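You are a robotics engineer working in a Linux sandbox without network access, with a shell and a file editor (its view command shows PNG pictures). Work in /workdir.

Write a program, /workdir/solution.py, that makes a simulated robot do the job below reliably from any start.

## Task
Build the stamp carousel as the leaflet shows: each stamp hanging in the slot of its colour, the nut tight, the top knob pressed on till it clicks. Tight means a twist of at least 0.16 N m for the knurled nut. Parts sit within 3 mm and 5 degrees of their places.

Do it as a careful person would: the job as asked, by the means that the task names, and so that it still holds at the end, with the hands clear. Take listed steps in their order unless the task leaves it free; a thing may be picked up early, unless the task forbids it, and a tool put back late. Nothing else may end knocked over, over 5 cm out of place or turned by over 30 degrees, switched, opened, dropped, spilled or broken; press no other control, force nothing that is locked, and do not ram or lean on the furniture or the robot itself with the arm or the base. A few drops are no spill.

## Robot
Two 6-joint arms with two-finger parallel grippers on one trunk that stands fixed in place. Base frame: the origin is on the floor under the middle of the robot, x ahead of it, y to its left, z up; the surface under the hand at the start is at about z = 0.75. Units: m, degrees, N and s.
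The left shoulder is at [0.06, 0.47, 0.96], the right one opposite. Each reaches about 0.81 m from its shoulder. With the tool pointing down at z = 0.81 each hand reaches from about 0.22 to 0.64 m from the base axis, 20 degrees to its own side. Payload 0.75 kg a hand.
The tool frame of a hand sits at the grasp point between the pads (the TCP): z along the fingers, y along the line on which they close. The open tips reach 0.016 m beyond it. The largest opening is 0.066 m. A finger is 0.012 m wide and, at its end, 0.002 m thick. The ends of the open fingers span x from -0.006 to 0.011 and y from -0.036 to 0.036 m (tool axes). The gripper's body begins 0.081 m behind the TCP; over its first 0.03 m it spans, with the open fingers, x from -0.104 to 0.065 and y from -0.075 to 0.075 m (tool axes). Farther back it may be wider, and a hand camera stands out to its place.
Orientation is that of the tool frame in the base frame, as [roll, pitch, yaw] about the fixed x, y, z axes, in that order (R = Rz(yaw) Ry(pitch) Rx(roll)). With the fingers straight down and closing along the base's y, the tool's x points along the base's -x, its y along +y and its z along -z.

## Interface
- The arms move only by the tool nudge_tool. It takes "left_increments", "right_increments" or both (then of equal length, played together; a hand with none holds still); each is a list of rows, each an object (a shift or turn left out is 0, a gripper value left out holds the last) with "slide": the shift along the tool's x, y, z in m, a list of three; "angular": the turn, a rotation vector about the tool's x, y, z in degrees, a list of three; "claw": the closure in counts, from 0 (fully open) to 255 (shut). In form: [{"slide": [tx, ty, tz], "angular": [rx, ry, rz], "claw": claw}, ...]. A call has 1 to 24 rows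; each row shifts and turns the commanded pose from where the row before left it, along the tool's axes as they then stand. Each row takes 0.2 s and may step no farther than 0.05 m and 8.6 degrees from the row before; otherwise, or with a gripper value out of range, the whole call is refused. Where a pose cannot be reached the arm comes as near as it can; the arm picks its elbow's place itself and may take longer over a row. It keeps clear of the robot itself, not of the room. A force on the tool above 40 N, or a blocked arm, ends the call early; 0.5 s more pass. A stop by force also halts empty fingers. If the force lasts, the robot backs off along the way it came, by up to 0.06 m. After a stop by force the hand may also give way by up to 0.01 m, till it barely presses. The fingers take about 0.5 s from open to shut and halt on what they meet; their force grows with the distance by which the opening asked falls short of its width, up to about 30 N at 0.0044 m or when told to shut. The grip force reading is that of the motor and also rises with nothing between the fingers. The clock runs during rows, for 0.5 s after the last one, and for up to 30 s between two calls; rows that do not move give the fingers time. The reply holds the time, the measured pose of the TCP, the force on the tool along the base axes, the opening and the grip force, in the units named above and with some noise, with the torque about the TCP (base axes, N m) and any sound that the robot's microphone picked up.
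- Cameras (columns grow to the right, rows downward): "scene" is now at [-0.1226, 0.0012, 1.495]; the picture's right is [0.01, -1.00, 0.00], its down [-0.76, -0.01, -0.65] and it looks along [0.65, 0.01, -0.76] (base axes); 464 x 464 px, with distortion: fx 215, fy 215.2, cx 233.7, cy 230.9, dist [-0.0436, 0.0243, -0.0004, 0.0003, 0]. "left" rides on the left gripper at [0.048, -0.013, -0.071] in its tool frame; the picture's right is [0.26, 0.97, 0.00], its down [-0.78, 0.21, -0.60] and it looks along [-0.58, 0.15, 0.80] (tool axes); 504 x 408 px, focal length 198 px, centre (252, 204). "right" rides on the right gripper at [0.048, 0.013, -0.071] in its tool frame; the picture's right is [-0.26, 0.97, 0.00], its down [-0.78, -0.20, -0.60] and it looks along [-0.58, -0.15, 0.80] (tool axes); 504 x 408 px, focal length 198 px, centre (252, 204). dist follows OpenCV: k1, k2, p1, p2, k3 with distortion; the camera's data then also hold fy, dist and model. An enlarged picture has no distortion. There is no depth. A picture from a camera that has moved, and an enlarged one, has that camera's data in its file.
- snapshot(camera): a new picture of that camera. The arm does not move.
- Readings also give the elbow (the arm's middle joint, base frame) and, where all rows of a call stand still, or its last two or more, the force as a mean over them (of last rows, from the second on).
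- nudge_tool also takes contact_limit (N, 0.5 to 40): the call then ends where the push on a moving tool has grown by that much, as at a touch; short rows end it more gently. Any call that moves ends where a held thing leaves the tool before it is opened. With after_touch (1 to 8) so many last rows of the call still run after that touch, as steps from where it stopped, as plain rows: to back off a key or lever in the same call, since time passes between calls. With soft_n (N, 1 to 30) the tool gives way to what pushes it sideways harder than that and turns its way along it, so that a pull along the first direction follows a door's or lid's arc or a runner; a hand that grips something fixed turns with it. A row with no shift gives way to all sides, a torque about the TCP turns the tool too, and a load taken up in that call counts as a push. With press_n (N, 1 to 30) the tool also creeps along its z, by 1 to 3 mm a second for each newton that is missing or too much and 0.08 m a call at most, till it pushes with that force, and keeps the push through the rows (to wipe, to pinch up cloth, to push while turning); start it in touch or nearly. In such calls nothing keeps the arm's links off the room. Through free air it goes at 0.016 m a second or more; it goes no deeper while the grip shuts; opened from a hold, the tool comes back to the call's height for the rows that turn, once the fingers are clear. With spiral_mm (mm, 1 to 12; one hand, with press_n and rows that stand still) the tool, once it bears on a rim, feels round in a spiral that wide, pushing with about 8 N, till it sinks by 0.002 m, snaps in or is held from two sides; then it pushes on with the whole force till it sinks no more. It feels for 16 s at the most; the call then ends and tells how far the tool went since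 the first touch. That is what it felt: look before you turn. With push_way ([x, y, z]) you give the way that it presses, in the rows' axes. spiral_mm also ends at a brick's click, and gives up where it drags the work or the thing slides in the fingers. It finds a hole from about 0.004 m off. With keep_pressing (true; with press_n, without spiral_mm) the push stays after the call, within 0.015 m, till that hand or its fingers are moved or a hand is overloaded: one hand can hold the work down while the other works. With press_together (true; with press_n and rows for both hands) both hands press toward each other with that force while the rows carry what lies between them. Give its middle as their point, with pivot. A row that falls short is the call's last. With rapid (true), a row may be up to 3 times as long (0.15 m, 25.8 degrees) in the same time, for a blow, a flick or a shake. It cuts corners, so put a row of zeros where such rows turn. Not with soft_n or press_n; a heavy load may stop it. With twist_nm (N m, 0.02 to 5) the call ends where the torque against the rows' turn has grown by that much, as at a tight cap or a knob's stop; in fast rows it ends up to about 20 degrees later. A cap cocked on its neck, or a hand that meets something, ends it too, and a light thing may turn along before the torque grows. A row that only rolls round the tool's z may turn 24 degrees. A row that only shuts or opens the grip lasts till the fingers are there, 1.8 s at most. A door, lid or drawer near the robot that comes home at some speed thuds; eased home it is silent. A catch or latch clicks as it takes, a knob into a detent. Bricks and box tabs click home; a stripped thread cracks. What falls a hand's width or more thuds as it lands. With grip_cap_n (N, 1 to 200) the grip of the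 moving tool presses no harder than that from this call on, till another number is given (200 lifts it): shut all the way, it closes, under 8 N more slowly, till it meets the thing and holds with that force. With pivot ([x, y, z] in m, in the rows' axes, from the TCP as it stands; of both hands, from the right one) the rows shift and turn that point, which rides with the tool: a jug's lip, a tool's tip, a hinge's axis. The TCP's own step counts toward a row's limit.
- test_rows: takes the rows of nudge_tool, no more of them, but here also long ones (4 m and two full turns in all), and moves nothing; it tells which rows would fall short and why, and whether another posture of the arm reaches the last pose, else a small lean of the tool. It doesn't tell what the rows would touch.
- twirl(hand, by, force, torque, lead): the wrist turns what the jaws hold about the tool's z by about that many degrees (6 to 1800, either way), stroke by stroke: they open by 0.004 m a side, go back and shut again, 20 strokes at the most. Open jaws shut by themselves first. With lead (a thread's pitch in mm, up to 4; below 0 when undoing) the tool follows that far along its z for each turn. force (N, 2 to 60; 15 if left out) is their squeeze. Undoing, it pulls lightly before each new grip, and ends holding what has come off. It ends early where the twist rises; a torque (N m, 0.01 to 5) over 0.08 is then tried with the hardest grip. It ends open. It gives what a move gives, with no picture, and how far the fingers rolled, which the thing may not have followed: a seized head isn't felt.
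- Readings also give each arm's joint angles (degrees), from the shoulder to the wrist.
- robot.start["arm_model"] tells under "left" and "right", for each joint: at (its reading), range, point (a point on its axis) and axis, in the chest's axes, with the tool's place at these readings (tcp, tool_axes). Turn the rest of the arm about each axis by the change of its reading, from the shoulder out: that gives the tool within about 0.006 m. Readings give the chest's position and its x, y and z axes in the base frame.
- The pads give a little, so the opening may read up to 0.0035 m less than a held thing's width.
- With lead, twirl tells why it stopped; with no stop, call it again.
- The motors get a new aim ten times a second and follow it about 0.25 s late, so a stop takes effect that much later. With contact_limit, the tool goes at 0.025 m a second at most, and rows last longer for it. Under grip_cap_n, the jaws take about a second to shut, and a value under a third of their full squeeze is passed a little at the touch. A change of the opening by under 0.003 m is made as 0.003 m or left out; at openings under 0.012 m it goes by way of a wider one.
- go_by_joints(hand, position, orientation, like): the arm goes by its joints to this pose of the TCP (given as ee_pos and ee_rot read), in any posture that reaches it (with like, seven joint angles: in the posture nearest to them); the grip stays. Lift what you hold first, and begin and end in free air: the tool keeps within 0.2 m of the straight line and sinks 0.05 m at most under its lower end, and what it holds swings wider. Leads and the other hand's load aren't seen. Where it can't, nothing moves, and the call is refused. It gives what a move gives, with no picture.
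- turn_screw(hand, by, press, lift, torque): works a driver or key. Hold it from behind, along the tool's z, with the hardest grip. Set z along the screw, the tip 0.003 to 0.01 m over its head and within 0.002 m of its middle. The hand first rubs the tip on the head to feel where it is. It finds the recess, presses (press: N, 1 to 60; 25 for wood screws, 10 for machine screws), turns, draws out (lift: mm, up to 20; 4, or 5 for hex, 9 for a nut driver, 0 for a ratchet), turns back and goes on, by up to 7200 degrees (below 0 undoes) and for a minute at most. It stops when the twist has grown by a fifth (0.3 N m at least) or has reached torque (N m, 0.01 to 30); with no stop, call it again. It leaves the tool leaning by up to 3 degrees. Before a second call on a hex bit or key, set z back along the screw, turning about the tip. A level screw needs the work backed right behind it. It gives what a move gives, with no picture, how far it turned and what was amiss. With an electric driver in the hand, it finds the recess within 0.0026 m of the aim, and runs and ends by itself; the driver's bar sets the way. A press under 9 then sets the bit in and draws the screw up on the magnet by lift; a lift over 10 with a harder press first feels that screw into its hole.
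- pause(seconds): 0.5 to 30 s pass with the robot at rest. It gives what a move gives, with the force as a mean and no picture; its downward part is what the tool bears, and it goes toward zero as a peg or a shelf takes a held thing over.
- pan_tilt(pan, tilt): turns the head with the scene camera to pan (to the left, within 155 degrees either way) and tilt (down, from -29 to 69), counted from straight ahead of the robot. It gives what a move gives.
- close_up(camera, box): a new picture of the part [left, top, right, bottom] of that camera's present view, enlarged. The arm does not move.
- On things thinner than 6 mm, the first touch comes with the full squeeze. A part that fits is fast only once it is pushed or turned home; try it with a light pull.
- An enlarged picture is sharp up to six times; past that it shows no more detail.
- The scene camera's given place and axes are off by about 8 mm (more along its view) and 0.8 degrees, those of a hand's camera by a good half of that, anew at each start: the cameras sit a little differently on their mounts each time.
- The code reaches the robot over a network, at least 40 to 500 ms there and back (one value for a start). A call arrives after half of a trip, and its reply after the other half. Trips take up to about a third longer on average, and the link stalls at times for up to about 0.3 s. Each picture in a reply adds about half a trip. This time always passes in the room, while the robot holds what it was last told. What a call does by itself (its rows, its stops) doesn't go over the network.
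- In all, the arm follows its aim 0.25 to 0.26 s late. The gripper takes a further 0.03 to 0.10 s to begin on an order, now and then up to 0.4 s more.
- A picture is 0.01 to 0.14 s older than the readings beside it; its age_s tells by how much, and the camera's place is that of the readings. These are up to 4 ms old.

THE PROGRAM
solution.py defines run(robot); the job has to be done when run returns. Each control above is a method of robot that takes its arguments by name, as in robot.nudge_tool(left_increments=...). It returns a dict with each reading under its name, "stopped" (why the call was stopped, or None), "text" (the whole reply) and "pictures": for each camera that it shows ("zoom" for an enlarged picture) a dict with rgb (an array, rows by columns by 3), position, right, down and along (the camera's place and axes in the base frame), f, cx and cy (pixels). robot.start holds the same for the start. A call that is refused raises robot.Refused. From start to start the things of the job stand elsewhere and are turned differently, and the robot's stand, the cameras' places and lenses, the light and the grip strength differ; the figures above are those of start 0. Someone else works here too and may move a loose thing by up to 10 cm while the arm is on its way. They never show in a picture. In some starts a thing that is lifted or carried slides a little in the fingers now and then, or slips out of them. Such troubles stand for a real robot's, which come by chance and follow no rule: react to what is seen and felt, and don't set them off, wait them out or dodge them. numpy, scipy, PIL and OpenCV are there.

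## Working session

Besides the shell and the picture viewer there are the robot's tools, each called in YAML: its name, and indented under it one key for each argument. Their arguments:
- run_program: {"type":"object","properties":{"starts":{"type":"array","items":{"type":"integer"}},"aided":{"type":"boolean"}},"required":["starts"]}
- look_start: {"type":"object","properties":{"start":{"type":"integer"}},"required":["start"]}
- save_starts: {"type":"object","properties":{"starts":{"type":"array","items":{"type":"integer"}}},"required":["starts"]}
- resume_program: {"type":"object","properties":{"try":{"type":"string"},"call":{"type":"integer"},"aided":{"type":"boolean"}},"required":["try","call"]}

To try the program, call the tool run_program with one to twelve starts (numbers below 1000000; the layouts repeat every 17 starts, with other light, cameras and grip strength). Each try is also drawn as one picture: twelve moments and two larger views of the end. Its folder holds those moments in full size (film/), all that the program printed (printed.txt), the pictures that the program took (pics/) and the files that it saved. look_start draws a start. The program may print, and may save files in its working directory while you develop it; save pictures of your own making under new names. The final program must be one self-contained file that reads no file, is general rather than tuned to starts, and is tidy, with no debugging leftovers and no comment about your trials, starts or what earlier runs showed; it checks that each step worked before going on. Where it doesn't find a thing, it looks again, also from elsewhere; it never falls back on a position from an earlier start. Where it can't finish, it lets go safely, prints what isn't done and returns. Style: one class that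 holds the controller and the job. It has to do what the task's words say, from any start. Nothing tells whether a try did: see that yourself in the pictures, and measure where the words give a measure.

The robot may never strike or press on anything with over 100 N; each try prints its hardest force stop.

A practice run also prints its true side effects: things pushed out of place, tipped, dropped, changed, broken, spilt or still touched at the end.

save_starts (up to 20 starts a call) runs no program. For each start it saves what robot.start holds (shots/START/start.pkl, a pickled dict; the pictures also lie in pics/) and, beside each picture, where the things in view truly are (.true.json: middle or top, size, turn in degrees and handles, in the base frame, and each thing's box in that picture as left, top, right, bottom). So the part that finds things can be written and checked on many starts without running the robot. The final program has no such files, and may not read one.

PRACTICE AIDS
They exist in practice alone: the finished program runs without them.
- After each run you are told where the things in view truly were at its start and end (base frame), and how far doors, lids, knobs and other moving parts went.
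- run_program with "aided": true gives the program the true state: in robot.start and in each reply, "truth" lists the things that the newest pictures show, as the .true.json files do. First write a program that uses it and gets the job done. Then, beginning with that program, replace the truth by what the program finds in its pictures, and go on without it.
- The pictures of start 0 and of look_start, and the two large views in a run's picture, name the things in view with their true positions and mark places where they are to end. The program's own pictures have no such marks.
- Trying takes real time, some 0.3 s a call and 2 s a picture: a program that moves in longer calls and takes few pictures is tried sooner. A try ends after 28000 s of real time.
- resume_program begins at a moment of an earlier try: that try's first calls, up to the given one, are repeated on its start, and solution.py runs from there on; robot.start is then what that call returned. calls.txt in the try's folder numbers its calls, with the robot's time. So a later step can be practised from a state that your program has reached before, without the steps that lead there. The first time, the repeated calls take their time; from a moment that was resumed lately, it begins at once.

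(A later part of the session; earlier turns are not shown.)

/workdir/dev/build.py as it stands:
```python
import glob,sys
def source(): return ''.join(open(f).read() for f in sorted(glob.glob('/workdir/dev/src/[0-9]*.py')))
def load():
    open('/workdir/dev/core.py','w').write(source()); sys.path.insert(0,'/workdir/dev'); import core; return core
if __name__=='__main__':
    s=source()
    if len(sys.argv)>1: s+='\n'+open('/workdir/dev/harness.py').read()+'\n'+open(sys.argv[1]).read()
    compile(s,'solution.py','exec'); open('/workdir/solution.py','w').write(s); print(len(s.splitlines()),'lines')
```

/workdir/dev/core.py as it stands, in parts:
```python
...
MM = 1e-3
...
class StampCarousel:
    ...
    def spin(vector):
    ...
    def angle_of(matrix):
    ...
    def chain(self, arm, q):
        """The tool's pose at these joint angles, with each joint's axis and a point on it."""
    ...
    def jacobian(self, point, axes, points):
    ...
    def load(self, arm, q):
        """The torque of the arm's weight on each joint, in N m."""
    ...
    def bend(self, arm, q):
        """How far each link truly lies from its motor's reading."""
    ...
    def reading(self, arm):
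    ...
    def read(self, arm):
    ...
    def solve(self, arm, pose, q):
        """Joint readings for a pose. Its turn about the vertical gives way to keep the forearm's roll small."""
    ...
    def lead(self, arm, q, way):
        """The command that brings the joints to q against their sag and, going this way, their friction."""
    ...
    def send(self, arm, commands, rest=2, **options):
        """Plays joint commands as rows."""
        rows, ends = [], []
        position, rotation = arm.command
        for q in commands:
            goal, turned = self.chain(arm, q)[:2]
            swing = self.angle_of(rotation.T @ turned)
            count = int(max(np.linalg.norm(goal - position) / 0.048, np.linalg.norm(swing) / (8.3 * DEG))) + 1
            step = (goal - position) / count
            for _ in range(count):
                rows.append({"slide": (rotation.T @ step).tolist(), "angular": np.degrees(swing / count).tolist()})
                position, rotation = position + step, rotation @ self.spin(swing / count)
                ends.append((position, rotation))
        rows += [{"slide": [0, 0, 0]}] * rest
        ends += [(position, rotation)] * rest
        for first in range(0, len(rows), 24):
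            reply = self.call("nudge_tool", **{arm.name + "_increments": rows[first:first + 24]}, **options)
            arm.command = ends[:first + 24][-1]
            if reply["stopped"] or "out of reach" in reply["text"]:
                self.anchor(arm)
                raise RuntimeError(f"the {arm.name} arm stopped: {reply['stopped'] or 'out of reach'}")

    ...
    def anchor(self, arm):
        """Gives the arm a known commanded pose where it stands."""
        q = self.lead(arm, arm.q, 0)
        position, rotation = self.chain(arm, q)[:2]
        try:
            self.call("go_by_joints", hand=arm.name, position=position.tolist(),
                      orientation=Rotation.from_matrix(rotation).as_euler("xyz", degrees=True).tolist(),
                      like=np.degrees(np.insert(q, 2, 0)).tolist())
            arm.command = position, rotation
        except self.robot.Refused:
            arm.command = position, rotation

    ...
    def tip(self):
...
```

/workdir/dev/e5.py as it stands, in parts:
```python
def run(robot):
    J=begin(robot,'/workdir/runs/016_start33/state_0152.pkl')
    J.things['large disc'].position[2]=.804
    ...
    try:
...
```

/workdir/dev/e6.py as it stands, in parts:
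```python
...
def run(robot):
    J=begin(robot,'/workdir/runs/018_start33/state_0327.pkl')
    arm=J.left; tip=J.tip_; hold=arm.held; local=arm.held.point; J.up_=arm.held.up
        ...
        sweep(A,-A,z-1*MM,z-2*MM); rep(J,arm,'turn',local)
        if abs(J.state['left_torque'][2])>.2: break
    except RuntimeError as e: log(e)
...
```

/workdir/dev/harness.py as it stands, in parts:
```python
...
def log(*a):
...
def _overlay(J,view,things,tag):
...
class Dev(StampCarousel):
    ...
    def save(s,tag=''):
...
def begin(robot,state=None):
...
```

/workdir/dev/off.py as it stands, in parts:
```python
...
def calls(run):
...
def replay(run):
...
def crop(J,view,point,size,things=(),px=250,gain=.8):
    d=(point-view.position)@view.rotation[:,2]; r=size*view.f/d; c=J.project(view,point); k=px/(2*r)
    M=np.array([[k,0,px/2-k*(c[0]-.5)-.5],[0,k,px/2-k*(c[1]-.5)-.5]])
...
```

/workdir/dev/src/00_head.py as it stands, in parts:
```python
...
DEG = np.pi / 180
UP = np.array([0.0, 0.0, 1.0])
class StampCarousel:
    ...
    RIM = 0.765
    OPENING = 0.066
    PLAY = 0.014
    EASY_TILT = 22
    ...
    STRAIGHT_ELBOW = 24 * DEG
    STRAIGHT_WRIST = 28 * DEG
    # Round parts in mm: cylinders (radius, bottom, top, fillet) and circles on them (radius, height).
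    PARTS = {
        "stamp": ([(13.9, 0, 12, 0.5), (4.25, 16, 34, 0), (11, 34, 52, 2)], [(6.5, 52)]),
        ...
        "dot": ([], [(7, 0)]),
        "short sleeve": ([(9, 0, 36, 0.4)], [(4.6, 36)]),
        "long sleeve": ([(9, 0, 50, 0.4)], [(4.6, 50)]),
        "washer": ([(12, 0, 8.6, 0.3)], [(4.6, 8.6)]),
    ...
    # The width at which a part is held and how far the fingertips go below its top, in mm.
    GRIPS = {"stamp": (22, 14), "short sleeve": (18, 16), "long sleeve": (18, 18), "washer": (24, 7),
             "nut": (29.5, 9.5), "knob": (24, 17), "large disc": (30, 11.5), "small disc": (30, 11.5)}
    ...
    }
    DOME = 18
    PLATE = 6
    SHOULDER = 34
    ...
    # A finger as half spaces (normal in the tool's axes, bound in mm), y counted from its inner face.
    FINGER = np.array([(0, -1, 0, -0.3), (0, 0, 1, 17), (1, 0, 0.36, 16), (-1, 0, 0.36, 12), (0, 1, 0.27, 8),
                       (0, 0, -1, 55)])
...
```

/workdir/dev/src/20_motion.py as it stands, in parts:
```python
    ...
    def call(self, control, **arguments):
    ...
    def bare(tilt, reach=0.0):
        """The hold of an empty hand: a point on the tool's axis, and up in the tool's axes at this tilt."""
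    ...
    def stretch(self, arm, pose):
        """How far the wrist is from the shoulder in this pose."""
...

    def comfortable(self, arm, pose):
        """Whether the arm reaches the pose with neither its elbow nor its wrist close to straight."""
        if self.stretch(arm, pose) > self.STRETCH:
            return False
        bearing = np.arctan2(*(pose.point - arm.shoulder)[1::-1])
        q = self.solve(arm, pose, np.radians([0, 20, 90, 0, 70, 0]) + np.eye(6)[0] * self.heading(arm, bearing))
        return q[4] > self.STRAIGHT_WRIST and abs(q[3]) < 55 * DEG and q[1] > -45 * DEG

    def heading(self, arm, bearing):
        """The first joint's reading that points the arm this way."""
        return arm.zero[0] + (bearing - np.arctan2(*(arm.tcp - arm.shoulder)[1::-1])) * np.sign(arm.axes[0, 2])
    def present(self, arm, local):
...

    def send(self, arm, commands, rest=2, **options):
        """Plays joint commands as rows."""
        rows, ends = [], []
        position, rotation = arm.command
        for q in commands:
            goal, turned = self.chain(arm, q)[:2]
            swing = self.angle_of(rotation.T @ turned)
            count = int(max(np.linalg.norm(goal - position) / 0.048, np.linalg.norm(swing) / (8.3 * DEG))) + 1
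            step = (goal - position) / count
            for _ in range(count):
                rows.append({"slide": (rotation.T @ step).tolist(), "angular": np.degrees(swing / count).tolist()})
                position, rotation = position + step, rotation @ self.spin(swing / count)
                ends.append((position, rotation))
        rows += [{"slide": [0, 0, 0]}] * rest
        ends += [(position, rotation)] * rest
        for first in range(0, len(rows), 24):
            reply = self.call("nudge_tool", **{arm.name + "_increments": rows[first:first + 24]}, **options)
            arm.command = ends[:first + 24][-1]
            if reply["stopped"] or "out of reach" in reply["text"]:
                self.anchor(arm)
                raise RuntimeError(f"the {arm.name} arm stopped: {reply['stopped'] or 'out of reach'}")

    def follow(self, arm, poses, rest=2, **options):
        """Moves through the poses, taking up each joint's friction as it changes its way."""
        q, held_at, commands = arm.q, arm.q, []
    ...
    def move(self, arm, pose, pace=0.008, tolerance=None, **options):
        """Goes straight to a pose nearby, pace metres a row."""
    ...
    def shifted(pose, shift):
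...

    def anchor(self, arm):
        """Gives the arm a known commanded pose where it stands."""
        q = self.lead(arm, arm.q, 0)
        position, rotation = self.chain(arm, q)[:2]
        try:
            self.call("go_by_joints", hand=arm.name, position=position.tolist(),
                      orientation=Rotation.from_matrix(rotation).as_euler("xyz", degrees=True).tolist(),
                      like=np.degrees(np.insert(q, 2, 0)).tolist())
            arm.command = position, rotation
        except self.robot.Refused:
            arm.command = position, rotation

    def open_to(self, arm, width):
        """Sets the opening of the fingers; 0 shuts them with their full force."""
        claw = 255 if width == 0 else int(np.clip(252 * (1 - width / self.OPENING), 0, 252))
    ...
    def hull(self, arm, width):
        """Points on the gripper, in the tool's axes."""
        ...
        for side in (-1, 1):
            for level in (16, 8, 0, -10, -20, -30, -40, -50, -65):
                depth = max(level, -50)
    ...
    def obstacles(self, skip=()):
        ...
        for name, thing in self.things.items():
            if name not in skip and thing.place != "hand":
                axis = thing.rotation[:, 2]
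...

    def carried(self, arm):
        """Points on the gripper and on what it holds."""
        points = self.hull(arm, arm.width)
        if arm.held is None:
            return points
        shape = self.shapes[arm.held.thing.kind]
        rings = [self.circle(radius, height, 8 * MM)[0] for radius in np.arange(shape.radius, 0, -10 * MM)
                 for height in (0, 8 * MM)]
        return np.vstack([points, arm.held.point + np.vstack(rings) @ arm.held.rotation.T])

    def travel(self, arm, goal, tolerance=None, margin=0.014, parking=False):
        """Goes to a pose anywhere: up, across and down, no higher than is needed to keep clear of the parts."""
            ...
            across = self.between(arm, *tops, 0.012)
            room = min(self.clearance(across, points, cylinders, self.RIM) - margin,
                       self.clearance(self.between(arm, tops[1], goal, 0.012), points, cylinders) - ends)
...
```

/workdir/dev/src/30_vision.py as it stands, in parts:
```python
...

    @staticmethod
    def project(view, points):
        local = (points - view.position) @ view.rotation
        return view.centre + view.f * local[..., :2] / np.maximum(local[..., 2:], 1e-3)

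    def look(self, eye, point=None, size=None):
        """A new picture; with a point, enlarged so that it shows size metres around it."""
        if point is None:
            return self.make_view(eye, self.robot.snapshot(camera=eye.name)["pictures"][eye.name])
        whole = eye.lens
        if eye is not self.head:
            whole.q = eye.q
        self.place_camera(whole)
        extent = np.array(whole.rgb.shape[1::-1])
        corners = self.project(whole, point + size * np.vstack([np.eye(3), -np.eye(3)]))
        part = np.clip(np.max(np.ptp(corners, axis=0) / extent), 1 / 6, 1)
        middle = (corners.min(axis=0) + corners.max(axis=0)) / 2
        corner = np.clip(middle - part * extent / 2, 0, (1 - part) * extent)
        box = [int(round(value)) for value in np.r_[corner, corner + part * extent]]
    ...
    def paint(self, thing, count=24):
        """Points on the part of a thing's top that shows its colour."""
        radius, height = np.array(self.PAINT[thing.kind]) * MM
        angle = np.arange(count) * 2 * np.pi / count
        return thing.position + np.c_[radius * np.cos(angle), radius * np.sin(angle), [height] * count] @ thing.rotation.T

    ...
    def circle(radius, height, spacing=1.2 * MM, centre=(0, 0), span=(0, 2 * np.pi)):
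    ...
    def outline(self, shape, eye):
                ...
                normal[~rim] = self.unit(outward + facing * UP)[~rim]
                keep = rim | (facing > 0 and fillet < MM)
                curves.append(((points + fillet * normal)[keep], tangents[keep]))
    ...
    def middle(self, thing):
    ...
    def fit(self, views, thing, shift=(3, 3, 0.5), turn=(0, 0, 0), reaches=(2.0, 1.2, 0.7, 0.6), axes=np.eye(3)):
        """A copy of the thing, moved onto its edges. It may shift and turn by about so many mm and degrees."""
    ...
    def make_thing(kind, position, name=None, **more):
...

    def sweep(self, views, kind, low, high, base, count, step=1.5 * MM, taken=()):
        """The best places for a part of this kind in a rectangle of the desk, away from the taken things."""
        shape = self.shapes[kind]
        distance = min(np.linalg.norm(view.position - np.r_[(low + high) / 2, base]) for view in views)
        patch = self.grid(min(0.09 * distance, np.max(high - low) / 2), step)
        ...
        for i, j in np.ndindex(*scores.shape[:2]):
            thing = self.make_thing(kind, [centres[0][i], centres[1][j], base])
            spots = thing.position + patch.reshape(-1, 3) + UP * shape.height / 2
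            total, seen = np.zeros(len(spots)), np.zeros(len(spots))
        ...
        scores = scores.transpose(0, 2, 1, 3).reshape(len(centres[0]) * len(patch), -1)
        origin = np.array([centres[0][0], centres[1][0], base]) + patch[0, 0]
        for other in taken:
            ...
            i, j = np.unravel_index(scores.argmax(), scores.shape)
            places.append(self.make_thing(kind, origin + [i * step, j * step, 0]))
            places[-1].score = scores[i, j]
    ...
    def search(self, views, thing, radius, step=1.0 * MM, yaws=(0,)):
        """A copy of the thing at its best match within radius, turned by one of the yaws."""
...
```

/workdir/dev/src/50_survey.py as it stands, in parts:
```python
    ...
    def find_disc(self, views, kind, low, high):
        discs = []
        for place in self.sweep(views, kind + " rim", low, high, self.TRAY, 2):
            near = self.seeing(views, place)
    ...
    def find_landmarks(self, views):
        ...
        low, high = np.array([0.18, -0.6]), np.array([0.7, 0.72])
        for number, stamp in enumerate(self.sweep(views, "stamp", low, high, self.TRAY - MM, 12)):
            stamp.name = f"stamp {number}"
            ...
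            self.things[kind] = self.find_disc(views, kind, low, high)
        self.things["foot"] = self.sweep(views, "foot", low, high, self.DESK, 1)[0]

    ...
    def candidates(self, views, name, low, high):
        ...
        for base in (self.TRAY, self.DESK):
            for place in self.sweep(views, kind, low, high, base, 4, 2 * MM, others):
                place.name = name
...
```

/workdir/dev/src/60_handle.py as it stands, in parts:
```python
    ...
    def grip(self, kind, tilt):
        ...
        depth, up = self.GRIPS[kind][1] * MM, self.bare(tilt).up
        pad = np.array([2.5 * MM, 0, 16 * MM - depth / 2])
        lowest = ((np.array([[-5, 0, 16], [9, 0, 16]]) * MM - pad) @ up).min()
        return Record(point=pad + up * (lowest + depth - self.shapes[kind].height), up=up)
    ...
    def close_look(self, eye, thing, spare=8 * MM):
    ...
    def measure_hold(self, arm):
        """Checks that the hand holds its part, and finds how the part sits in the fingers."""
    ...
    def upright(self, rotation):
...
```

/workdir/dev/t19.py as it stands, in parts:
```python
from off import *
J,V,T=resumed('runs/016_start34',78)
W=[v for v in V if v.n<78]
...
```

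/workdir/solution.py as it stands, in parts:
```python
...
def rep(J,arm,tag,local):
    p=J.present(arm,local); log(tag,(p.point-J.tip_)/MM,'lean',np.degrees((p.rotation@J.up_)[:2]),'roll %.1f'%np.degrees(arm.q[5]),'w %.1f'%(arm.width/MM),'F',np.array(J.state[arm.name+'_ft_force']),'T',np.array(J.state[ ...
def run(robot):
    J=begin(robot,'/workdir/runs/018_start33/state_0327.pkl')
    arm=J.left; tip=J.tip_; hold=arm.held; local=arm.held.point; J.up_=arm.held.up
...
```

```bash
cd /workdir; cat > dev/t20.py <<'E'
from off import *
L=calls('runs/020_start33'); d=pickle.load(open('runs/018_start33/state_0327.pkl','rb'))
J,V,T=replay('runs/016_start33'); arm=d['arms'][0]; p,R=arm.command
for i,(n,kw,r) in enumerate(L[1:]):
    if n!='nudge_tool': continue
    rows=kw['left_increments']
    for row in rows:
        p=p+R@np.array(row.get('slide',[0,0,0])); R=R@J.spin(np.radians(row.get('angular',[0,0,0])))
    J.state=r; J.read(arm); qc=arm.q
    for _ in range(4):
        a,b,ax,pt=J.chain(arm,qc); qc=qc+np.linalg.solve(J.jacobian(a,ax,pt),np.r_[p-a,J.angle_of(R@b.T)])
    k=i+328
    if k<352 or 410<k<428 or k>466: print(k,len(rows),rows[0].get('claw',''),(J.reading(arm)[0]-p)/MM,np.degrees(arm.q-qc),r['left_ft_force'],r['left_torque'][2])
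E
OMP_NUM_THREADS=1 python3 dev/t20.py
```

```text
328 11  [-0.18  0.15  0.41] [ 0.16  0.23 -0.48 -0.42  0.59 -0.11] [5.4, -6.1, 13.4] -0.02
329 11  [-0.38 -0.85 -2.33] [ 0.26  0.39 -0.23 -0.41  0.14  0.07] [-0.5, 0.7, 4.4] -0.01
330 11  [-0.19 -0.94 -4.38] [ 0.21  0.52 -0.06 -0.32 -0.16 -0.21] [4.2, -4.4, 7.9] -0.04
331 11  [-1.01 -0.53  0.79] [ 0.24 -0.05 -0.07 -0.31  0.19 -0.39] [6.2, -6.9, 14.9] -0.08
332 11  [-2.42  0.78  1.57] [ 0.22 -0.51  0.59 -0.24  0.02 -1.62] [-14.4, 14.8, 5.9] -0.4
334 15  [ -2.23   0.47 -20.07] [ 0.2   2.24  0.01 -0.14  0.27  0.64] [14.8, -16.6, 2.6] 0.01
335 2  [ -1.53   1.6  -15.3 ] [-0.    1.48  0.4   0.   -0.04 -0.  ] [3.9, -6.3, -0.9] 0.0
336 2 91 [ -1.83   1.8  -15.3 ] [ 0.    1.48  0.39  0.02  0.07 -0.01] [1.8, -1.1, -1.9] -0.02
337 24  [ -3.2    0.17 -24.72] [ 0.3   2.75  0.02 -0.16  0.34  0.03] [12.9, -13.3, -1.1] -0.05
338 1  [ -3.2    0.27 -24.52] [ 0.29  2.71  0.05 -0.16  0.34  0.03] [12.1, -12.9, -0.2] -0.1
340 2 255 [ -3.1    0.27 -24.32] [ 0.27  2.64  0.12 -0.14  0.23  0.4 ] [16.3, -17.0, 0.0] -0.08
341 24  [ -1.49   1.82 -23.49] [ 0.07  2.35  0.47 -0.24 -0.19  0.41] [11.5, -11.8, -1.0] 0.06
342 1  [ -1.59   1.92 -23.49] [ 0.04  2.31  0.54 -0.15 -0.23  0.26] [11.3, -11.2, 0.4] 0.03
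343 2  [ -1.57   1.73 -15.27] [ 0.    1.34  0.63 -0.03 -0.3   0.01] [5.9, -6.9, 0.8] -0.01
344 2 91 [ -1.57   1.73 -15.27] [ 0.    1.34  0.64 -0.03 -0.31  0.01] [-0.1, 1.2, -0.1] 0.01
345 24  [ -3.79   0.85 -26.85] [ 0.32  2.44  0.97 -0.22 -0.52  0.04] [16.4, -16.9, 0.3] -0.08
346 1  [ -4.09   2.15 -26.75] [ 0.19  2.44  0.96 -0.09 -0.18 -0.01] [-1.8, 0.0, -5.2] -0.04
348 2 255 [ -3.89   1.65 -25.45] [ 0.23  2.33  0.89 -0.14 -0.22  0.34] [8.0, -7.9, 0.6] 0.01
349 24  [ -1.41   2.24 -23.25] [-0.    2.27  0.56 -0.15 -0.23  0.72] [16.0, -16.3, 3.4] 0.05
350 1  [ -1.51   2.24 -23.25] [ 0.01  2.19  0.71 -0.17 -0.37  0.74] [15.1, -14.2, 1.7] 0.07
351 2  [ -1.59   1.65 -15.36] [ 0.12  1.48  0.4  -0.32 -0.06  0.19] [8.4, -7.9, 5.1] 0.01
412 2 255 [ -6.31   1.17 -29.93] [ 0.54  2.3   1.81 -0.34 -1.08  0.85] [7.1, -6.8, 0.6] -0.04
413 24  [ -1.13   4.54 -28.95] [ 0.03  2.28  1.66 -0.76 -1.3   1.17] [18.4, -15.6, 0.5] 0.05
414 1  [ -1.23   4.54 -28.85] [ 0.04  2.25  1.7  -0.76 -1.31  1.17] [17.9, -15.7, -0.1] 0.03
415 2  [ -1.49   1.95 -15.6 ] [ 0.1   1.07  1.18 -0.35 -1.03  0.59] [16.4, -13.6, 8.3] -0.02
416 2 91 [ -1.49   1.85 -15.5 ] [ 0.12  1.02  1.25 -0.37 -1.14  0.61] [-3.2, 3.9, -1.8] 0.03
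417 24  [ -6.83   0.38 -30.01] [ 0.65  2.36  1.71 -0.35 -1.03  0.35] [10.6, -10.8, -2.3] -0.04
418 1  [ -6.83   0.48 -29.81] [ 0.64  2.34  1.72 -0.35 -1.01  0.35] [9.3, -10.4, -1.9] -0.04
420 2 255 [ -6.93   0.78 -30.21] [ 0.63  1.99  2.4  -0.36 -1.75  0.63] [15.8, -15.5, 0.8] -0.13
421 24  [ -1.94   4.25 -30.94] [ 0.03  2.44  1.77 -0.53 -1.39  1.12] [18.4, -16.7, -0.2] 0.04
422 1  [ -2.14   4.15 -30.94] [ 0.05  2.41  1.82 -0.52 -1.43  1.04] [17.8, -16.3, -1.3] 0.07
423 2  [ -1.85   2.22 -15.6 ] [ 0.2   0.87  1.53 -0.6  -1.35  1.04] [16.7, -14.3, 6.6] -0.06
424 2 91 [ -1.85   2.12 -15.5 ] [ 0.21  0.88  1.5  -0.6  -1.33  0.96] [-2.1, 2.4, -0.5] 0.01
425 24  [ -7.64   0.89 -30.69] [ 0.71  2.19  2.15 -0.44 -1.31  0.83] [16.8, -16.8, 0.7] -0.02
426 1  [ -7.74   0.99 -30.59] [ 0.71  2.16  2.19 -0.44 -1.31  0.83] [15.5, -15.4, 0.3] -0.03
468 2 255 [-10.07   0.73 -31.91] [ 0.85  1.56  3.48 -0.26 -2.4   1.22] [13.3, -13.7, -0.8] -0.03
469 24  [ -7.88   2.6  -29.94] [ 0.63  1.48  3.23 -0.49 -2.21  2.52] [11.9, -11.0, 0.3] 0.28
470 1  [ -8.08   2.6  -29.84] [ 0.63  1.5   3.18 -0.47 -2.1   2.22] [11.3, -11.4, 0.3] 0.19
471 2  [ -2.06   1.96 -15.49] [ 0.33  0.54  2.1  -0.82 -2.04  0.93] [18.7, -15.3, 8.3] -0.08
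472 2 91 [ -2.06   1.96 -15.39] [ 0.33  0.52  2.12 -0.82 -2.05  1.02] [-2.5, 3.2, -1.3] 0.0
473 24  [ -9.68   0.74 -32.1 ] [ 0.79  1.78  3.14 -0.19 -2.08  1.15] [16.6, -17.0, -0.8] -0.04
474 1  [ -9.78   0.94 -32.  ] [ 0.78  1.72  3.22 -0.19 -2.1   1.14] [15.9, -15.6, 0.0] -0.04
476 2 255 [ -9.78   0.94 -31.7 ] [ 0.78  1.64  3.29 -0.18 -2.19  1.13] [8.3, -8.5, 0.2] 0.04
477 24  [ -8.08   2.5  -30.02] [ 0.54  1.35  3.47 -0.21 -2.48  2.57] [15.3, -15.6, 1.6] 0.32
478 1  [ -8.18   2.5  -30.02] [ 0.55  1.34  3.5  -0.21 -2.5   2.48] [14.2, -14.9, 0.0] 0.27
```

```bash
cd /workdir; cat > dev/t20.py <<'E'
from off import *
from scipy.spatial.transform import Rotation
J,V,T=replay('runs/016_start33')
L=calls('runs/016_start33')[1:153]+calls('runs/018_start33')[1:]+calls('runs/020_start33')[1:]
for arm in J.arms:
  out=[]
  for i,(n,kw,r) in enumerate(L):
    if n=='go_by_joints' and kw['hand']==arm.name: p=np.array(kw['position']); R=Rotation.from_euler('xyz',kw['orientation'],degrees=True).as_matrix()
    if n!='nudge_tool' or arm.name+'_increments' not in kw: continue
    rows=kw[arm.name+'_increments']
    for row in rows:
        p=p+R@np.array(row.get('slide',[0,0,0])); R=R@J.spin(np.radians(row.get('angular',[0,0,0])))
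    J.state=r; J.read(arm); qc=arm.q
    for _ in range(4):
        a,b,ax,pt=J.chain(arm,qc); qc=qc+np.linalg.solve(J.jacobian(a,ax,pt),np.r_[p-a,J.angle_of(R@b.T)])
    out.append(np.r_[i+1,np.degrees(arm.q-qc+J.lead(arm,arm.q,0)-arm.q)])
  out=np.array(out)
  for k in range(0,len(out),14): print(arm.name,out[k,0],np.median(out[k:k+14,1:],axis=0))
print(L[336][1]['left_increments'][:4])
print(L[336][2]['text'])
E
OMP_NUM_THREADS=1 python3 dev/t20.py
```

```text
left 3.0 [ 0.03 -0.89 -0.27 -0.04 -0.07  0.1 ]
left 81.0 [-0.    0.08 -0.4  -0.15  0.09 -0.09]
left 119.0 [ 0.    1.31 -0.41 -0.09  0.17  0.08]
left 136.0 [ 0.17  0.01 -0.54 -0.26  0.34  0.43]
left 152.0 [ 0.05  1.14 -0.54 -0.07  0.21  0.09]
left 188.0 [ 0.3   1.29 -0.45 -0.1   0.25  0.27]
left 203.0 [ 0.34 -1.14 -0.47 -0.08  0.5   0.21]
left 220.0 [ 0.21  0.85 -0.68 -0.25  0.31  0.42]
left 235.0 [ 0.3  -1.2  -0.69 -0.17  0.66  0.32]
left 269.0 [ 0.3  -0.55 -0.56 -0.17  0.42  0.26]
left 285.0 [ 0.25  0.59 -0.37 -0.27  0.19  0.31]
left 320.0 [ 0.1  -1.05 -0.05 -0.1   0.05  0.11]
left 337.0 [ 0.12  0.81  0.2  -0.16 -0.2   0.19]
left 353.0 [ 0.04  0.82  0.4  -0.08 -0.38  0.38]
left 369.0 [ 0.07  0.92  0.5  -0.15 -0.45  0.41]
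left 385.0 [ 0.17  0.86  0.95 -0.3  -0.85  0.63]
left 401.0 [ 0.14  0.81  0.86 -0.36 -0.98  0.65]
left 417.0 [ 0.28  0.55  1.44 -0.44 -1.34  0.99]
left 433.0 [ 0.34  0.43  2.11 -0.38 -1.78  1.03]
left 449.0 [ 0.55  0.21  2.37 -0.29 -1.96  0.85]
left 465.0 [ 0.71  0.04  2.86 -0.21 -2.12  1.14]
right 4.0 [ 0.02 -0.96 -0.29  0.01  0.03  0.18]
right 85.0 [-0.03 -0.   -0.25 -0.1   0.16 -0.01]
right 103.0 [ 0.08 -0.12 -0.24 -0.17  0.01  0.24]
right 175.0 [ 0.02 -0.32 -0.14 -0.19 -0.06  0.24]
right 294.0 [ 0.03 -0.47 -0.1  -0.13 -0.08  0.08]
[{'slide': [0.00047106515557226926, 0.00021135030372393927, 0.007278693226211129], 'angular': [0.8579196482461361, 0.05174666245930124, -0.2029500566767489]}, {'slide': [0.0014773606865863516, 0.0014328991652788469, 0.0011316197557195422], 'angular': [0.3552768802862828, 0.02865920841383779, -7.32470010037713]}, {'slide': [-0.0005333257132344759, 4.0921276778120805e-05, 6.604786799603238e-06], 'angular': [0.08884684599141612, 0.15935068659834145, -7.49549477033465]}, {'slide': [0.00014758873032769395, 0.000284701174322456, 3.0813786097505462e-06], 'angular': [0.14170590305884967, 0.03434705350098166, -7.650958461059608]}]
clock: 686.2
left_ee_pos: [0.4173, 0.1037, 0.9244]
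left_ee_rot: [179.1, -2.1, -146.0]
left_ft_force: [12.9, -13.3, -1.1]
left_mean force: [13.52, -14.17, -0.44]
left_torque: [0.13, -0.05, -0.05]
left_width: 0.0422
left_finger_force: 0.1
left_joint angles: [44.9, 34.8, 0.0, 64.5, 2.0, 82.0, 78.6]
left_elbow: [0.2161, 0.3152, 1.1727]
right_ee_pos: [0.2941, -0.5224, 1.0211]
right_ee_rot: [-177.8, 0.2, 171.0]
right_ft_force: [3.0, -0.2, -0.2]
right_mean force: [1.97, -0.01, -0.13]
right_torque: [-0.02, -0.02, -0.03]
right_width: 0.0435
right_finger_force: 0.2
right_joint angles: [-10.8, -22.2, 0.0, 119.8, -2.2, 82.2, -1.5]
right_elbow: [0.003, -0.4592, 1.26]
left joints allow a turn about the tool's z of: [250.0, -90.0]
chest position: [-0.0001, 0.0, 0.9598]
chest axes: [[1.0, 0.0, 0.0], [0.0, 1.0, 0.0], [0.0, 0.0, 1.0]]
head pan, tilt: [3.1, 48.8]
```

```bash
cd /workdir; cat > dev/t20.py <<'E'
from off import *
from scipy.spatial.transform import Rotation
J,V,T=replay('runs/016_start33')
L=calls('runs/016_start33')[1:153]+calls('runs/018_start33')[1:]+calls('runs/020_start33')[1:]
arm=J.left
def test(name,step,end=None):
  out=[]
  for i,(n,kw,r) in enumerate(L):
    if n=='go_by_joints' and kw['hand']==arm.name: p=np.array(kw['position']); R=Rotation.from_euler('xyz',kw['orientation'],degrees=True).as_matrix()
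    if n!='nudge_tool' or arm.name+'_increments' not in kw: continue
    for row in kw[arm.name+'_increments']: p,R=step(p,R,np.array(row.get('slide',[0,0,0]),float),np.array(row.get('angular',[0,0,0]),float))
    if end: p,R=end(p,R)
    J.state=r; J.read(arm); qc=arm.q
    for _ in range(4):
        a,b,ax,pt=J.chain(arm,qc); qc=qc+np.linalg.solve(J.jacobian(a,ax,pt),np.r_[p-a,J.angle_of(R@b.T)])
    out.append(np.r_[i+1,np.degrees(arm.q-qc+J.lead(arm,arm.q,0)-arm.q)])
  out=np.array(out); print('%-14s'%name,*[np.median(out[(out[:,0]>a)&(out[:,0]<b),1:],axis=0) for a,b in((200,270),(450,480))])
S=lambda a:J.spin(np.radians(a))
test('plain',lambda p,R,s,a:(p+R@s,R@S(a)))
test('after',lambda p,R,s,a:(p+R@S(a)@s,R@S(a)))
test('mid',lambda p,R,s,a:(p+R@S(a/2)@s,R@S(a)))
test('euler',lambda p,R,s,a:(p+R@s,R@Rotation.from_euler('xyz',a,degrees=True).as_matrix()))
for ds,da in((4,1),(4,2),(3,1),(5,1),(4,9),(9,1)):
    test('round %d %d'%(ds,da),lambda p,R,s,a:(p+R@s.round(ds),R@S(a.round(da))))
for ts,ta in((1e-4,0),(2e-4,0),(5e-4,0),(0,.05),(0,.1),(0,.2),(1e-4,.05),(1e-4,.1),(5e-4,.5)):
    test('dead %g %g'%(ts,ta),lambda p,R,s,a:(p+R@s*(np.linalg.norm(s)>ts),R@S(a*(np.linalg.norm(a)>ta))))
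    test('dead1 %g %g'%(ts,ta),lambda p,R,s,a:(p+R@(s*(abs(s)>ts)),R@S(a*(abs(a)>ta))))
E
OMP_NUM_THREADS=1 python3 dev/t20.py
```

```text
plain          [ 0.28 -0.84 -0.62 -0.12  0.49  0.32] [ 0.59  0.14  2.44 -0.27 -2.09  1.08]
after          [-47.35  18.75 -40.58   0.27  16.08 -47.19] [-344.63   58.21  -86.8   -48.39   56.75 -329.45]
mid            [-16.09  14.93 -26.51  -0.05  11.83 -15.51] [-26.36  27.46 -39.33   0.76  12.31 -25.25]
euler          [ 0.72 -0.12 -0.54 -2.12 -0.    1.77] [ 3.24  4.4  -4.36 -6.92  5.41  5.5 ]
round 4 1      [ 0.13 -0.78  0.76 -0.78  0.02 -1.69] [ 0.84  2.01 -1.33 -3.75  1.83 -1.18]
round 4 2      [ 0.13 -1.09 -0.4   0.03  0.24  0.04] [-0.13  0.93 -0.46  0.05  0.03 -0.1 ]
round 3 1      [-0.25 -5.89  5.4  -0.77 -0.01 -2.03] [ 0.24 -6.08 13.84 -3.59 -5.55 -2.49]
round 5 1      [ 0.31 -0.77  0.83 -0.78 -0.03 -1.5 ] [ 1.67  1.18  1.53 -3.76 -0.35 -0.64]
round 4 9      [ 0.11 -0.9  -0.57 -0.13  0.51  0.14] [-0.07  1.08 -0.65 -0.25  0.15  0.51]
round 9 1      [ 0.3  -0.76  0.75 -0.78  0.01 -1.5 ] [ 1.64  1.11  1.64 -3.75 -0.41 -0.68]
dead 0.0001 0  [ 0.28 -0.84 -0.62 -0.12  0.49  0.33] [ 0.59  0.14  2.46 -0.27 -2.11  1.08]
dead1 0.0001 0 [ 0.38 -0.87 -0.43 -0.12  0.27  0.42] [ 0.98  0.02  5.51 -0.28 -5.17  1.39]
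dead 0.0002 0  [ 0.28 -0.82 -0.61 -0.12  0.46  0.32] [ 0.6  -0.59  4.05 -0.27 -3.02  1.08]
dead1 0.0002 0 [-0.13 -1.25  0.61 -0.11 -0.22 -0.02] [-0.19 -2.64 10.33 -0.23 -7.52  0.12]
dead 0.0005 0  [ 0.21 -0.88 -0.56 -0.13  0.51  0.24] [-0.51 -2.08  9.25 -0.22 -7.01 -0.14]
dead1 0.0005 0 [-0.57  0.17  2.16 -0.08 -2.78 -0.71] [ -2.49  -1.81  12.93  -0.14 -10.57  -2.06]
dead 0 0.05    [ 0.09 -0.75 -0.79  0.36  0.44 -0.93] [ 0.36  0.15  2.42  0.31 -2.09 -0.4 ]
dead1 0 0.05   [-0.25 -0.51 -0.66  1.46  1.02 -1.61] [ 0.45  0.67  2.24  0.19 -1.46 -0.45]
dead 0 0.1     [-0.01 -1.12 -0.1   0.56  0.27 -0.42] [ 0.1  -0.8   3.86  0.74 -2.85 -0.21]
dead1 0 0.1    [-0.34 -0.85  0.16  3.42  2.52 -2.03] [-1.95  0.1   3.24  7.55 -0.74 -3.39]
dead 0 0.2     [ 0.16 -1.66  2.64  1.34 -2.41 -2.  ] [ 0.17 -4.02  8.87  1.93 -7.21 -2.19]
dead1 0 0.2    [ 1.39  0.19  1.33 -1.72  1.8   1.28] [ 0.37  0.87  5.9   1.39 -3.    1.92]
dead 0.0001 0.05 [ 0.09 -0.75 -0.79  0.36  0.44 -0.93] [ 0.36  0.15  2.44  0.31 -2.11 -0.4 ]
dead1 0.0001 0.05 [-0.12 -0.54 -0.42  1.46  0.81 -1.52] [ 0.8   0.62  5.2   0.16 -4.55 -0.13]
dead 0.0001 0.1 [-0.01 -1.12 -0.1   0.56  0.27 -0.42] [ 0.1  -0.8   3.88  0.74 -2.87 -0.21]
dead1 0.0001 0.1 [-0.2  -0.82  0.27  3.4   2.32 -1.89] [-1.73  0.18  6.09  7.47 -3.46 -2.85]
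dead 0.0005 0.5 [ 0.66 -0.69 -0.06  1.18  0.58 -1.14] [-0.2  -4.28 13.81  1.55 -9.12 -1.02]
dead1 0.0005 0.5 [ 1.11  2.12  0.95 -0.8   5.87  1.6 ] [  1.79  -4.64  26.82  -7.02 -19.78   9.78]
```

```bash
cd /workdir; cat > dev/t21.py <<'E'
from off import *
from scipy.spatial.transform import Rotation
J,V,T=replay('runs/016_start33')
for L in (calls('runs/016_start33')[1:153]+calls('runs/018_start33')[1:]+calls('runs/020_start33')[1:], calls('runs/016_start34')[1:139]+calls('runs/017_start34')[1:]):
 for arm in J.arms:
  D=[];TA=[];LD=[]
  for i,(n,kw,r) in enumerate(L):
    if n=='go_by_joints' and kw['hand']==arm.name: p=np.array(kw['position']); R=Rotation.from_euler('xyz',kw['orientation'],degrees=True).as_matrix()
    if n!='nudge_tool' or arm.name+'_increments' not in kw: continue
    for row in kw[arm.name+'_increments']: p,R=p+R@np.round(row.get('slide',[0,0,0]),4),R@J.spin(np.radians(np.round(row.get('angular',[0,0,0]),2)))
    J.state=r; J.read(arm); qc=arm.q
    for _ in range(4):
        a,b,ax,pt=J.chain(arm,qc); qc=qc+np.linalg.solve(J.jacobian(a,ax,pt),np.r_[p-a,J.angle_of(R@b.T)])
    a,b,ax,pt=J.chain(arm,arm.q)
    D.append(np.degrees(arm.q-qc)); TA.append(J.jacobian(a,ax,pt).T@np.r_[r[arm.name+'_ft_force'],r[arm.name+'_torque']]); LD.append(J.load(arm,arm.q))
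  D,TA,LD=map(np.array,(D,TA,LD)); print(arm.name,len(D))
  for j in range(6):
    A=np.c_[D[:,j],LD[:,j],np.ones(len(D))]; c=np.linalg.lstsq(A,TA[:,j],rcond=None)[0]; print('  ',j,'k Nm/deg %.3f load %.3f const %.2f'%tuple(c),'res %.3f of %.3f'%(np.std(A@c-TA[:,j]),TA[:,j].std()),'D range',np.percentile(D[:,j],[5,95]))
E
OMP_NUM_THREADS=1 python3 dev/t21.py
```

```text
left 292
   0 k Nm/deg 1.504 load 0.000 const -0.05 res 0.355 of 0.459 D range [-0.37  0.21]
   1 k Nm/deg 1.119 load -0.338 const -0.17 res 1.900 of 2.202 D range [-0.06  2.85]
   2 k Nm/deg 3.906 load -1.788 const 3.32 res 2.677 of 3.157 D range [-0.53  0.74]
   3 k Nm/deg 0.469 load 0.000 const -0.01 res 0.159 of 0.177 D range [-0.36  0.15]
   4 k Nm/deg -0.168 load 3.060 const -1.72 res 2.110 of 2.111 D range [-0.38  0.52]
   5 k Nm/deg 0.137 load 0.000 const 0.00 res 0.045 of 0.063 D range [-0.43  0.53]
right 70
   0 k Nm/deg 0.553 load 0.000 const -0.03 res 0.308 of 0.326 D range [-0.18  0.41]
   1 k Nm/deg 1.191 load -0.151 const -0.63 res 1.899 of 2.232 D range [-0.17  3.01]
   2 k Nm/deg 3.408 load -0.438 const -0.08 res 2.708 of 3.100 D range [-0.44  0.94]
   3 k Nm/deg -0.007 load 0.000 const 0.04 res 0.149 of 0.149 D range [-0.19  0.25]
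   4 k Nm/deg 0.581 load 4.708 const -0.44 res 1.989 of 2.009 D range [-0.4   0.59]
   5 k Nm/deg 0.031 load 0.000 const 0.01 res 0.037 of 0.038 D range [-0.35  0.35]
left 43
   0 k Nm/deg 0.631 load 0.000 const 0.03 res 0.406 of 0.417 D range [-0.24  0.16]
   1 k Nm/deg -0.339 load 0.159 const -0.95 res 2.360 of 2.400 D range [-0.07  2.82]
   2 k Nm/deg 5.674 load -2.136 const 4.09 res 3.005 of 4.476 D range [-0.24  1.3 ]
   3 k Nm/deg -0.048 load 0.000 const 0.01 res 0.146 of 0.147 D range [-0.23  0.63]
   4 k Nm/deg -2.225 load 2.212 const -0.40 res 3.086 of 3.186 D range [-0.56  0.43]
   5 k Nm/deg 0.032 load 0.000 const 0.02 res 0.036 of 0.039 D range [-0.79  0.37]
right 83
   0 k Nm/deg 1.151 load 0.000 const -0.10 res 0.383 of 0.418 D range [-0.22  0.19]
   1 k Nm/deg 0.025 load 0.238 const -1.81 res 2.588 of 2.643 D range [-0.02  3.02]
   2 k Nm/deg 4.877 load -0.235 const -0.71 res 3.549 of 4.360 D range [-0.44  1.12]
   3 k Nm/deg -0.014 load 0.000 const -0.02 res 0.151 of 0.152 D range [-0.29  0.18]
   4 k Nm/deg -1.259 load -1.766 const 0.23 res 3.213 of 3.255 D range [-0.41  0.73]
   5 k Nm/deg 0.018 load 0.000 const -0.00 res 0.035 of 0.037 D range [-0.39  0.42]
```

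```bash
cd /workdir; cat > dev/ed.py <<'E'
import re
def sub(f,a,b):
    f='/workdir/dev/src/'+f; s=open(f).read(); assert s.count(a)==1,(f,a,s.count(a)); open(f,'w').write(s.replace(a,b))
def method(f,name,new):
    """replace a whole method (decorator included)"""
    f='/workdir/dev/src/'+f; s=open(f).read()
    m=re.search(r'(    @staticmethod\n)?    def %s\(.*?\n(?=\n    (def |@static|# -----)|\Z)'%name,s,re.S); assert m,name
    open(f,'w').write(s[:m.start()]+new.lstrip('\n')+s[m.end()+(0 if new.strip() else 1):])
E
cat > /tmp/p.py <<'E'
import sys; sys.path.insert(0,'/workdir/dev')
from ed import *
M='20_motion.py'
method(M,'send','''
    def send(self, arm, commands, rest=2, **options):
        """Plays joint commands as rows, rounded as the robot rounds them so that its commanded pose stays known."""
        rows, ends = [], []
        position, rotation = arm.command
        for q in commands:
            goal, turned = self.chain(arm, q)[:2]
            count = int(max(np.linalg.norm(goal - position) / 0.048,
                            np.linalg.norm(self.angle_of(rotation.T @ turned)) / (8.3 * DEG))) + 1
            for left in range(count, 0, -1):
                slide = np.round(rotation.T @ (goal - position) / left, 4)
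                angular = np.round(self.angle_of(rotation.T @ turned) / DEG / left, 2)
                rows.append({"slide": slide.tolist(), "angular": angular.tolist()})
                position, rotation = position + rotation @ slide, rotation @ self.spin(angular * DEG)
                ends.append((position, rotation))
        rows += [{"slide": [0, 0, 0]}] * rest
        ends += [(position, rotation)] * rest
        for first in range(0, len(rows), 24):
            reply = self.call("nudge_tool", **{arm.name + "_increments": rows[first:first + 24]}, **options)
            arm.command = ends[:first + 24][-1]
            if reply["stopped"] or "out of reach" in reply["text"]:
                self.anchor(arm)
                raise RuntimeError(f"the {arm.name} arm stopped: {reply['stopped'] or 'out of reach'}")
''')
method(M,'anchor','''
    def anchor(self, arm):
        """Gives the arm a known commanded pose where it stands."""
        for q in (self.lead(arm, arm.q, 0), arm.q):
            position, rotation = self.chain(arm, q)[:2]
            position, angles = position.round(4), Rotation.from_matrix(rotation).as_euler("xyz", degrees=True).round(1)
            arm.command = position, Rotation.from_euler("xyz", angles, degrees=True).as_matrix()
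            try:
                self.call("go_by_joints", hand=arm.name, position=position.tolist(), orientation=angles.tolist(),
                          like=np.degrees(np.insert(q, 2, 0)).tolist())
                return
            except self.robot.Refused:
                continue
''')
method(M,'follow','''
    def follow(self, arm, poses, rest=2, push=0.0, **options):
        """Moves through the poses, taking up each joint's friction as it changes its way and pushing down with push N."""
        q, held_at, commands = arm.q, arm.q, []
        for pose in poses:
            q = self.solve(arm, pose, q)
            way = np.clip((q - held_at) / (0.05 * DEG), -1, 1)
            give = -push * self.jacobian(pose.point, *self.chain(arm, q + self.bend(arm, q))[2:])[2] / self.STIFFNESS
            if not commands and len(poses) > 1:
                commands.append(self.lead(arm, arm.q, 0.9 * way) + give)
            held_at = np.where(np.abs(way) == 1, q, held_at)
            commands.append(self.lead(arm, q, way) + give)
        self.send(arm, commands, rest, **options)
''')
method(M,'comfortable','''
    def comfortable(self, arm, pose):
        """Whether the arm reaches the pose with neither its elbow nor its wrist close to straight."""
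        if self.stretch(arm, pose) > self.STRETCH:
            return False
        bearing = np.arctan2(*(pose.point - arm.shoulder)[1::-1])
        q = self.solve(arm, pose, np.radians([0, 20, 90, 0, 70, 0]) + np.eye(6)[0] * self.heading(arm, bearing))
        inside = np.all(np.abs(q - arm.limits.mean(axis=1)) < np.ptp(arm.limits, axis=1) / 2 - 3 * DEG)
        return inside and q[4] > self.STRAIGHT_WRIST and abs(q[3]) < 55 * DEG and q[1] > -50 * DEG
''')
sub(M,'for level in (16, 8, 0,','for level in (self.TIPS, 8, 0,')
method(M,'carried','''
    def carried(self, arm):
        """Points on the gripper and on what it holds."""
        points = self.hull(arm, arm.width)
        if arm.held is None:
            return points
        rings = [self.circle(radius, height, 8 * MM)[0] for outer, *heights, _ in self.shapes[arm.held.thing.kind].bulk
                 for radius in np.arange(outer, 0, -10 * MM) for height in heights]
        return np.vstack([points, arm.held.point + np.vstack(rings) @ arm.held.rotation.T])
''')
sub(M,'cylinders, self.RIM) - margin','cylinders, self.ABOVE_PARTS) - margin')
sub(M,'thing.place != "hand"','thing.place not in ("hand", "lost")')
H='00_head.py'
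sub(H,'    OPENING = 0.066\n','    ABOVE_PARTS = 0.805\n    OPENING = 0.066\n')
sub(H,'    STRAIGHT_WRIST = 28 * DEG\n','    STRAIGHT_WRIST = 28 * DEG\n    STIFFNESS = np.array([43, 265, 227, 10, 37, 10])\n')
sub(H,'    DOME = 18\n','    TIPS = 18.5\n    DOME = 18\n')
sub(H,'(0, 0, 1, 17)','(0, 0, 1, 18.5)')
sub(H,'"washer": (24, 7)','"washer": (24, 6.5)')
sub(H,'[(4.6, 36)]','[(4.6, 36), (4.6, 0)]'); sub(H,'[(4.6, 50)]','[(4.6, 50), (4.6, 0)]')
V='30_vision.py'
sub(V,'keep = rim | (facing > 0 and fillet < MM)','keep = rim | (facing * (eye[2] - height) > 0 and fillet < MM)')
sub(V,'''        angle = np.arange(count) * 2 * np.pi / count
''','''        if thing.rotation[2, 2] < 0.7:
            radius, height = 0.7 * radius, height - 0.8 * radius
        angle = np.arange(count) * 2 * np.pi / count
''')
sub(V,'''"""Points on the part of a thing's top that shows its colour."""''','''"""Points that show a thing's colour: on its top, or within that end if it is not upright."""''')
sub(V,'''    def sweep(self, views, kind, low, high, base, count, step=1.5 * MM, taken=()):
        """The best places for a part of this kind in a rectangle of the desk, away from the taken things."""
        shape = self.shapes[kind]
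        distance = min(np.linalg.norm(view.position - np.r_[(low + high) / 2, base]) for view in views)''','''    @staticmethod
    def moved(thing, shift):
        return Record(**{**vars(thing), "position": thing.position + shift})

    def resting(self, kind, spot, level, lean=0.0, yaw=0.0, name=None):
        """A part on a surface, its middle above the spot and its top leaning by lean toward the bearing yaw."""
        thing = self.make_thing(kind, [0, 0, 0], name)
        thing.rotation = self.spin(UP * yaw) @ self.spin([0, lean, 0])
        lowest = min([(height + fillet * side) * np.cos(lean) - (radius - fillet) * abs(np.sin(lean)) - fillet
                      for radius, bottom, top, fillet in self.shapes[kind].solids
                      for height, side in ((bottom, 1), (top, -1))] + [0])
        thing.position = np.r_[spot - self.middle(thing)[:2], level - lowest]
        return thing

    def sweep(self, views, model, low, high, count, step=1.5 * MM, taken=()):
        """The best places in a rectangle of the desk for a part that rests at the origin, away from the taken things."""
        shape = self.shapes[model.kind]
        distance = min(np.linalg.norm(view.position - np.r_[(low + high) / 2, self.DESK]) for view in views)''')
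sub(V,'''            thing = self.make_thing(kind, [centres[0][i], centres[1][j], base])
            spots = thing.position + patch.reshape(-1, 3) + UP * shape.height / 2''','''            thing = self.moved(model, [centres[0][i], centres[1][j], 0])
            spots = self.middle(thing) + patch.reshape(-1, 3)''')
sub(V,'centres[1][0], base]) + patch[0, 0]','centres[1][0], 0]) + patch[0, 0]')
sub(V,'places.append(self.make_thing(kind, origin + [i * step, j * step, 0]))','places.append(self.moved(model, origin + [i * step, j * step, 0]))')
S='50_survey.py'
sub(S,'self.sweep(views, kind + " rim", low, high, self.TRAY, 2)','self.sweep(views, self.make_thing(kind + " rim", UP * self.TRAY), low, high, 2)')
sub(S,'self.sweep(views, "stamp", low, high, self.TRAY - MM, 12)','self.sweep(views, self.make_thing("stamp", UP * (self.TRAY - MM)), low, high, 12)')
sub(S,'self.sweep(views, "foot", low, high, self.DESK, 1)','self.sweep(views, self.make_thing("foot", UP * self.DESK), low, high, 1)')
sub(S,'self.sweep(views, kind, low, high, base, 4, 2 * MM, others)','self.sweep(views, self.make_thing(kind, UP * base), low, high, 4, 2 * MM, others)')
sub('60_handle.py','''        pad = np.array([2.5 * MM, 0, 16 * MM - depth / 2])
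        lowest = ((np.array([[-5, 0, 16], [9, 0, 16]]) * MM - pad) @ up).min()''','''        pad = np.array([2.5 * MM, 0, self.TIPS * MM - depth / 2])
        lowest = ((np.array([[-5, 0, self.TIPS], [9, 0, self.TIPS]]) * MM - pad) @ up).min()''')
E
python3 /tmp/p.py; cat > dev/e6.py <<'E'
def rep(J,arm,tag,local):
    p=J.present(arm,local); log(tag,(p.point-J.tip_)/MM,'lean',np.degrees((p.rotation@J.up_)[:2]),'roll %.1f'%np.degrees(arm.q[5]),'w %.1f'%(arm.width/MM),'F',np.array(J.state[arm.name+'_ft_force']),'T %.2f'%(np.array(J.state[arm.name+'_torque'])@J.reading(arm)[1][:,2]),J.state['stopped'] or '')
def run(robot):
    J=begin(robot,'/workdir/runs/018_start33/state_0327.pkl')
    arm=J.left; tip=J.tip_; hold=arm.held; J.up_=arm.held.up
    J.move(arm,J.pose(arm,tip+UP*10*MM,hold)); J.anchor(arm); J.measure_hold(arm); local=hold.point
    J.move(arm,J.pose(arm,tip+UP*3*MM,hold,30),tolerance=.4*MM)
    J.follow(arm,[J.pose(arm,tip+UP*h*MM,hold,t) for h,t in zip(np.linspace(3,-19,14),np.linspace(30,-50,14))]); rep(J,arm,'down',local)
    nut=J.measure_hold(arm); log('nut',(nut.position-tip)/MM); local=hold.point
    def sweep(a,b,z0,z1,step=8,**k):
        n=int(abs(b-a)/step)+2
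        J.follow(arm,[J.pose(arm,np.r_[tip[:2],h],hold,t) for h,t in zip(np.linspace(z0,z1,n),np.linspace(a,b,n))][1:],rest=2,**k)
    z=nut.position[2]; A=75; at=-50; arm.held=None
    try:
      for k in range(22):
        J.open_to(arm,.042); sweep(at,A,z,z); at=-A
        if k%3==0 or z<tip[2]-22*MM:
          rep(J,arm,'back',local)
          v=J.close_look(arm,nut); g=J.moved(nut,UP*(z-nut.position[2])); nut=J.fit([v],g,(1,1,3),(.3,.3,0),(2,1.2,.7,.5)); log('NUT',(nut.position-tip)/MM,nut.quality); _overlay(J,v,[nut],'twirl'); z=nut.position[2]
        J.open_to(arm,0)
        if z>tip[2]-23*MM: sweep(A,-A,z,z-.5*MM); rep(J,arm,'turn',local); z-=.52*MM
        else:
          for a in range(A,-A,-10):
            sweep(a,a-10,z,z,step=4,push=4); T=np.array(J.state[arm.name+'_torque'])@J.reading(arm)[1][:,2]
            log('   step',a-10,'roll %.1f T %.2f'%(np.degrees(arm.q[5]),T))
            if abs(T)>.12: J.big=getattr(J,'big',0)+1
            if getattr(J,'big',0)>5: raise RuntimeError('tight')
    except RuntimeError as e: log(e)
    rep(J,arm,'end',local); J.follow(arm,[J.present(arm,local)]); J.open_to(arm,.05); J.move(arm,J.shifted(J.present(arm,local),UP*.05))
    J.things['nut']=nut; nut.place='post'
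    for t,tu in((45,0),(60,0)):
        J.travel(arm,J.pose(arm,nut.position,J.bare(t,.05),tu)); _overlay(J,J.look(arm,tip-UP*.02,.025),[nut],'side')
    J.save('end')
E
python3 dev/build.py dev/e6.py
```

```text
1422 lines
```

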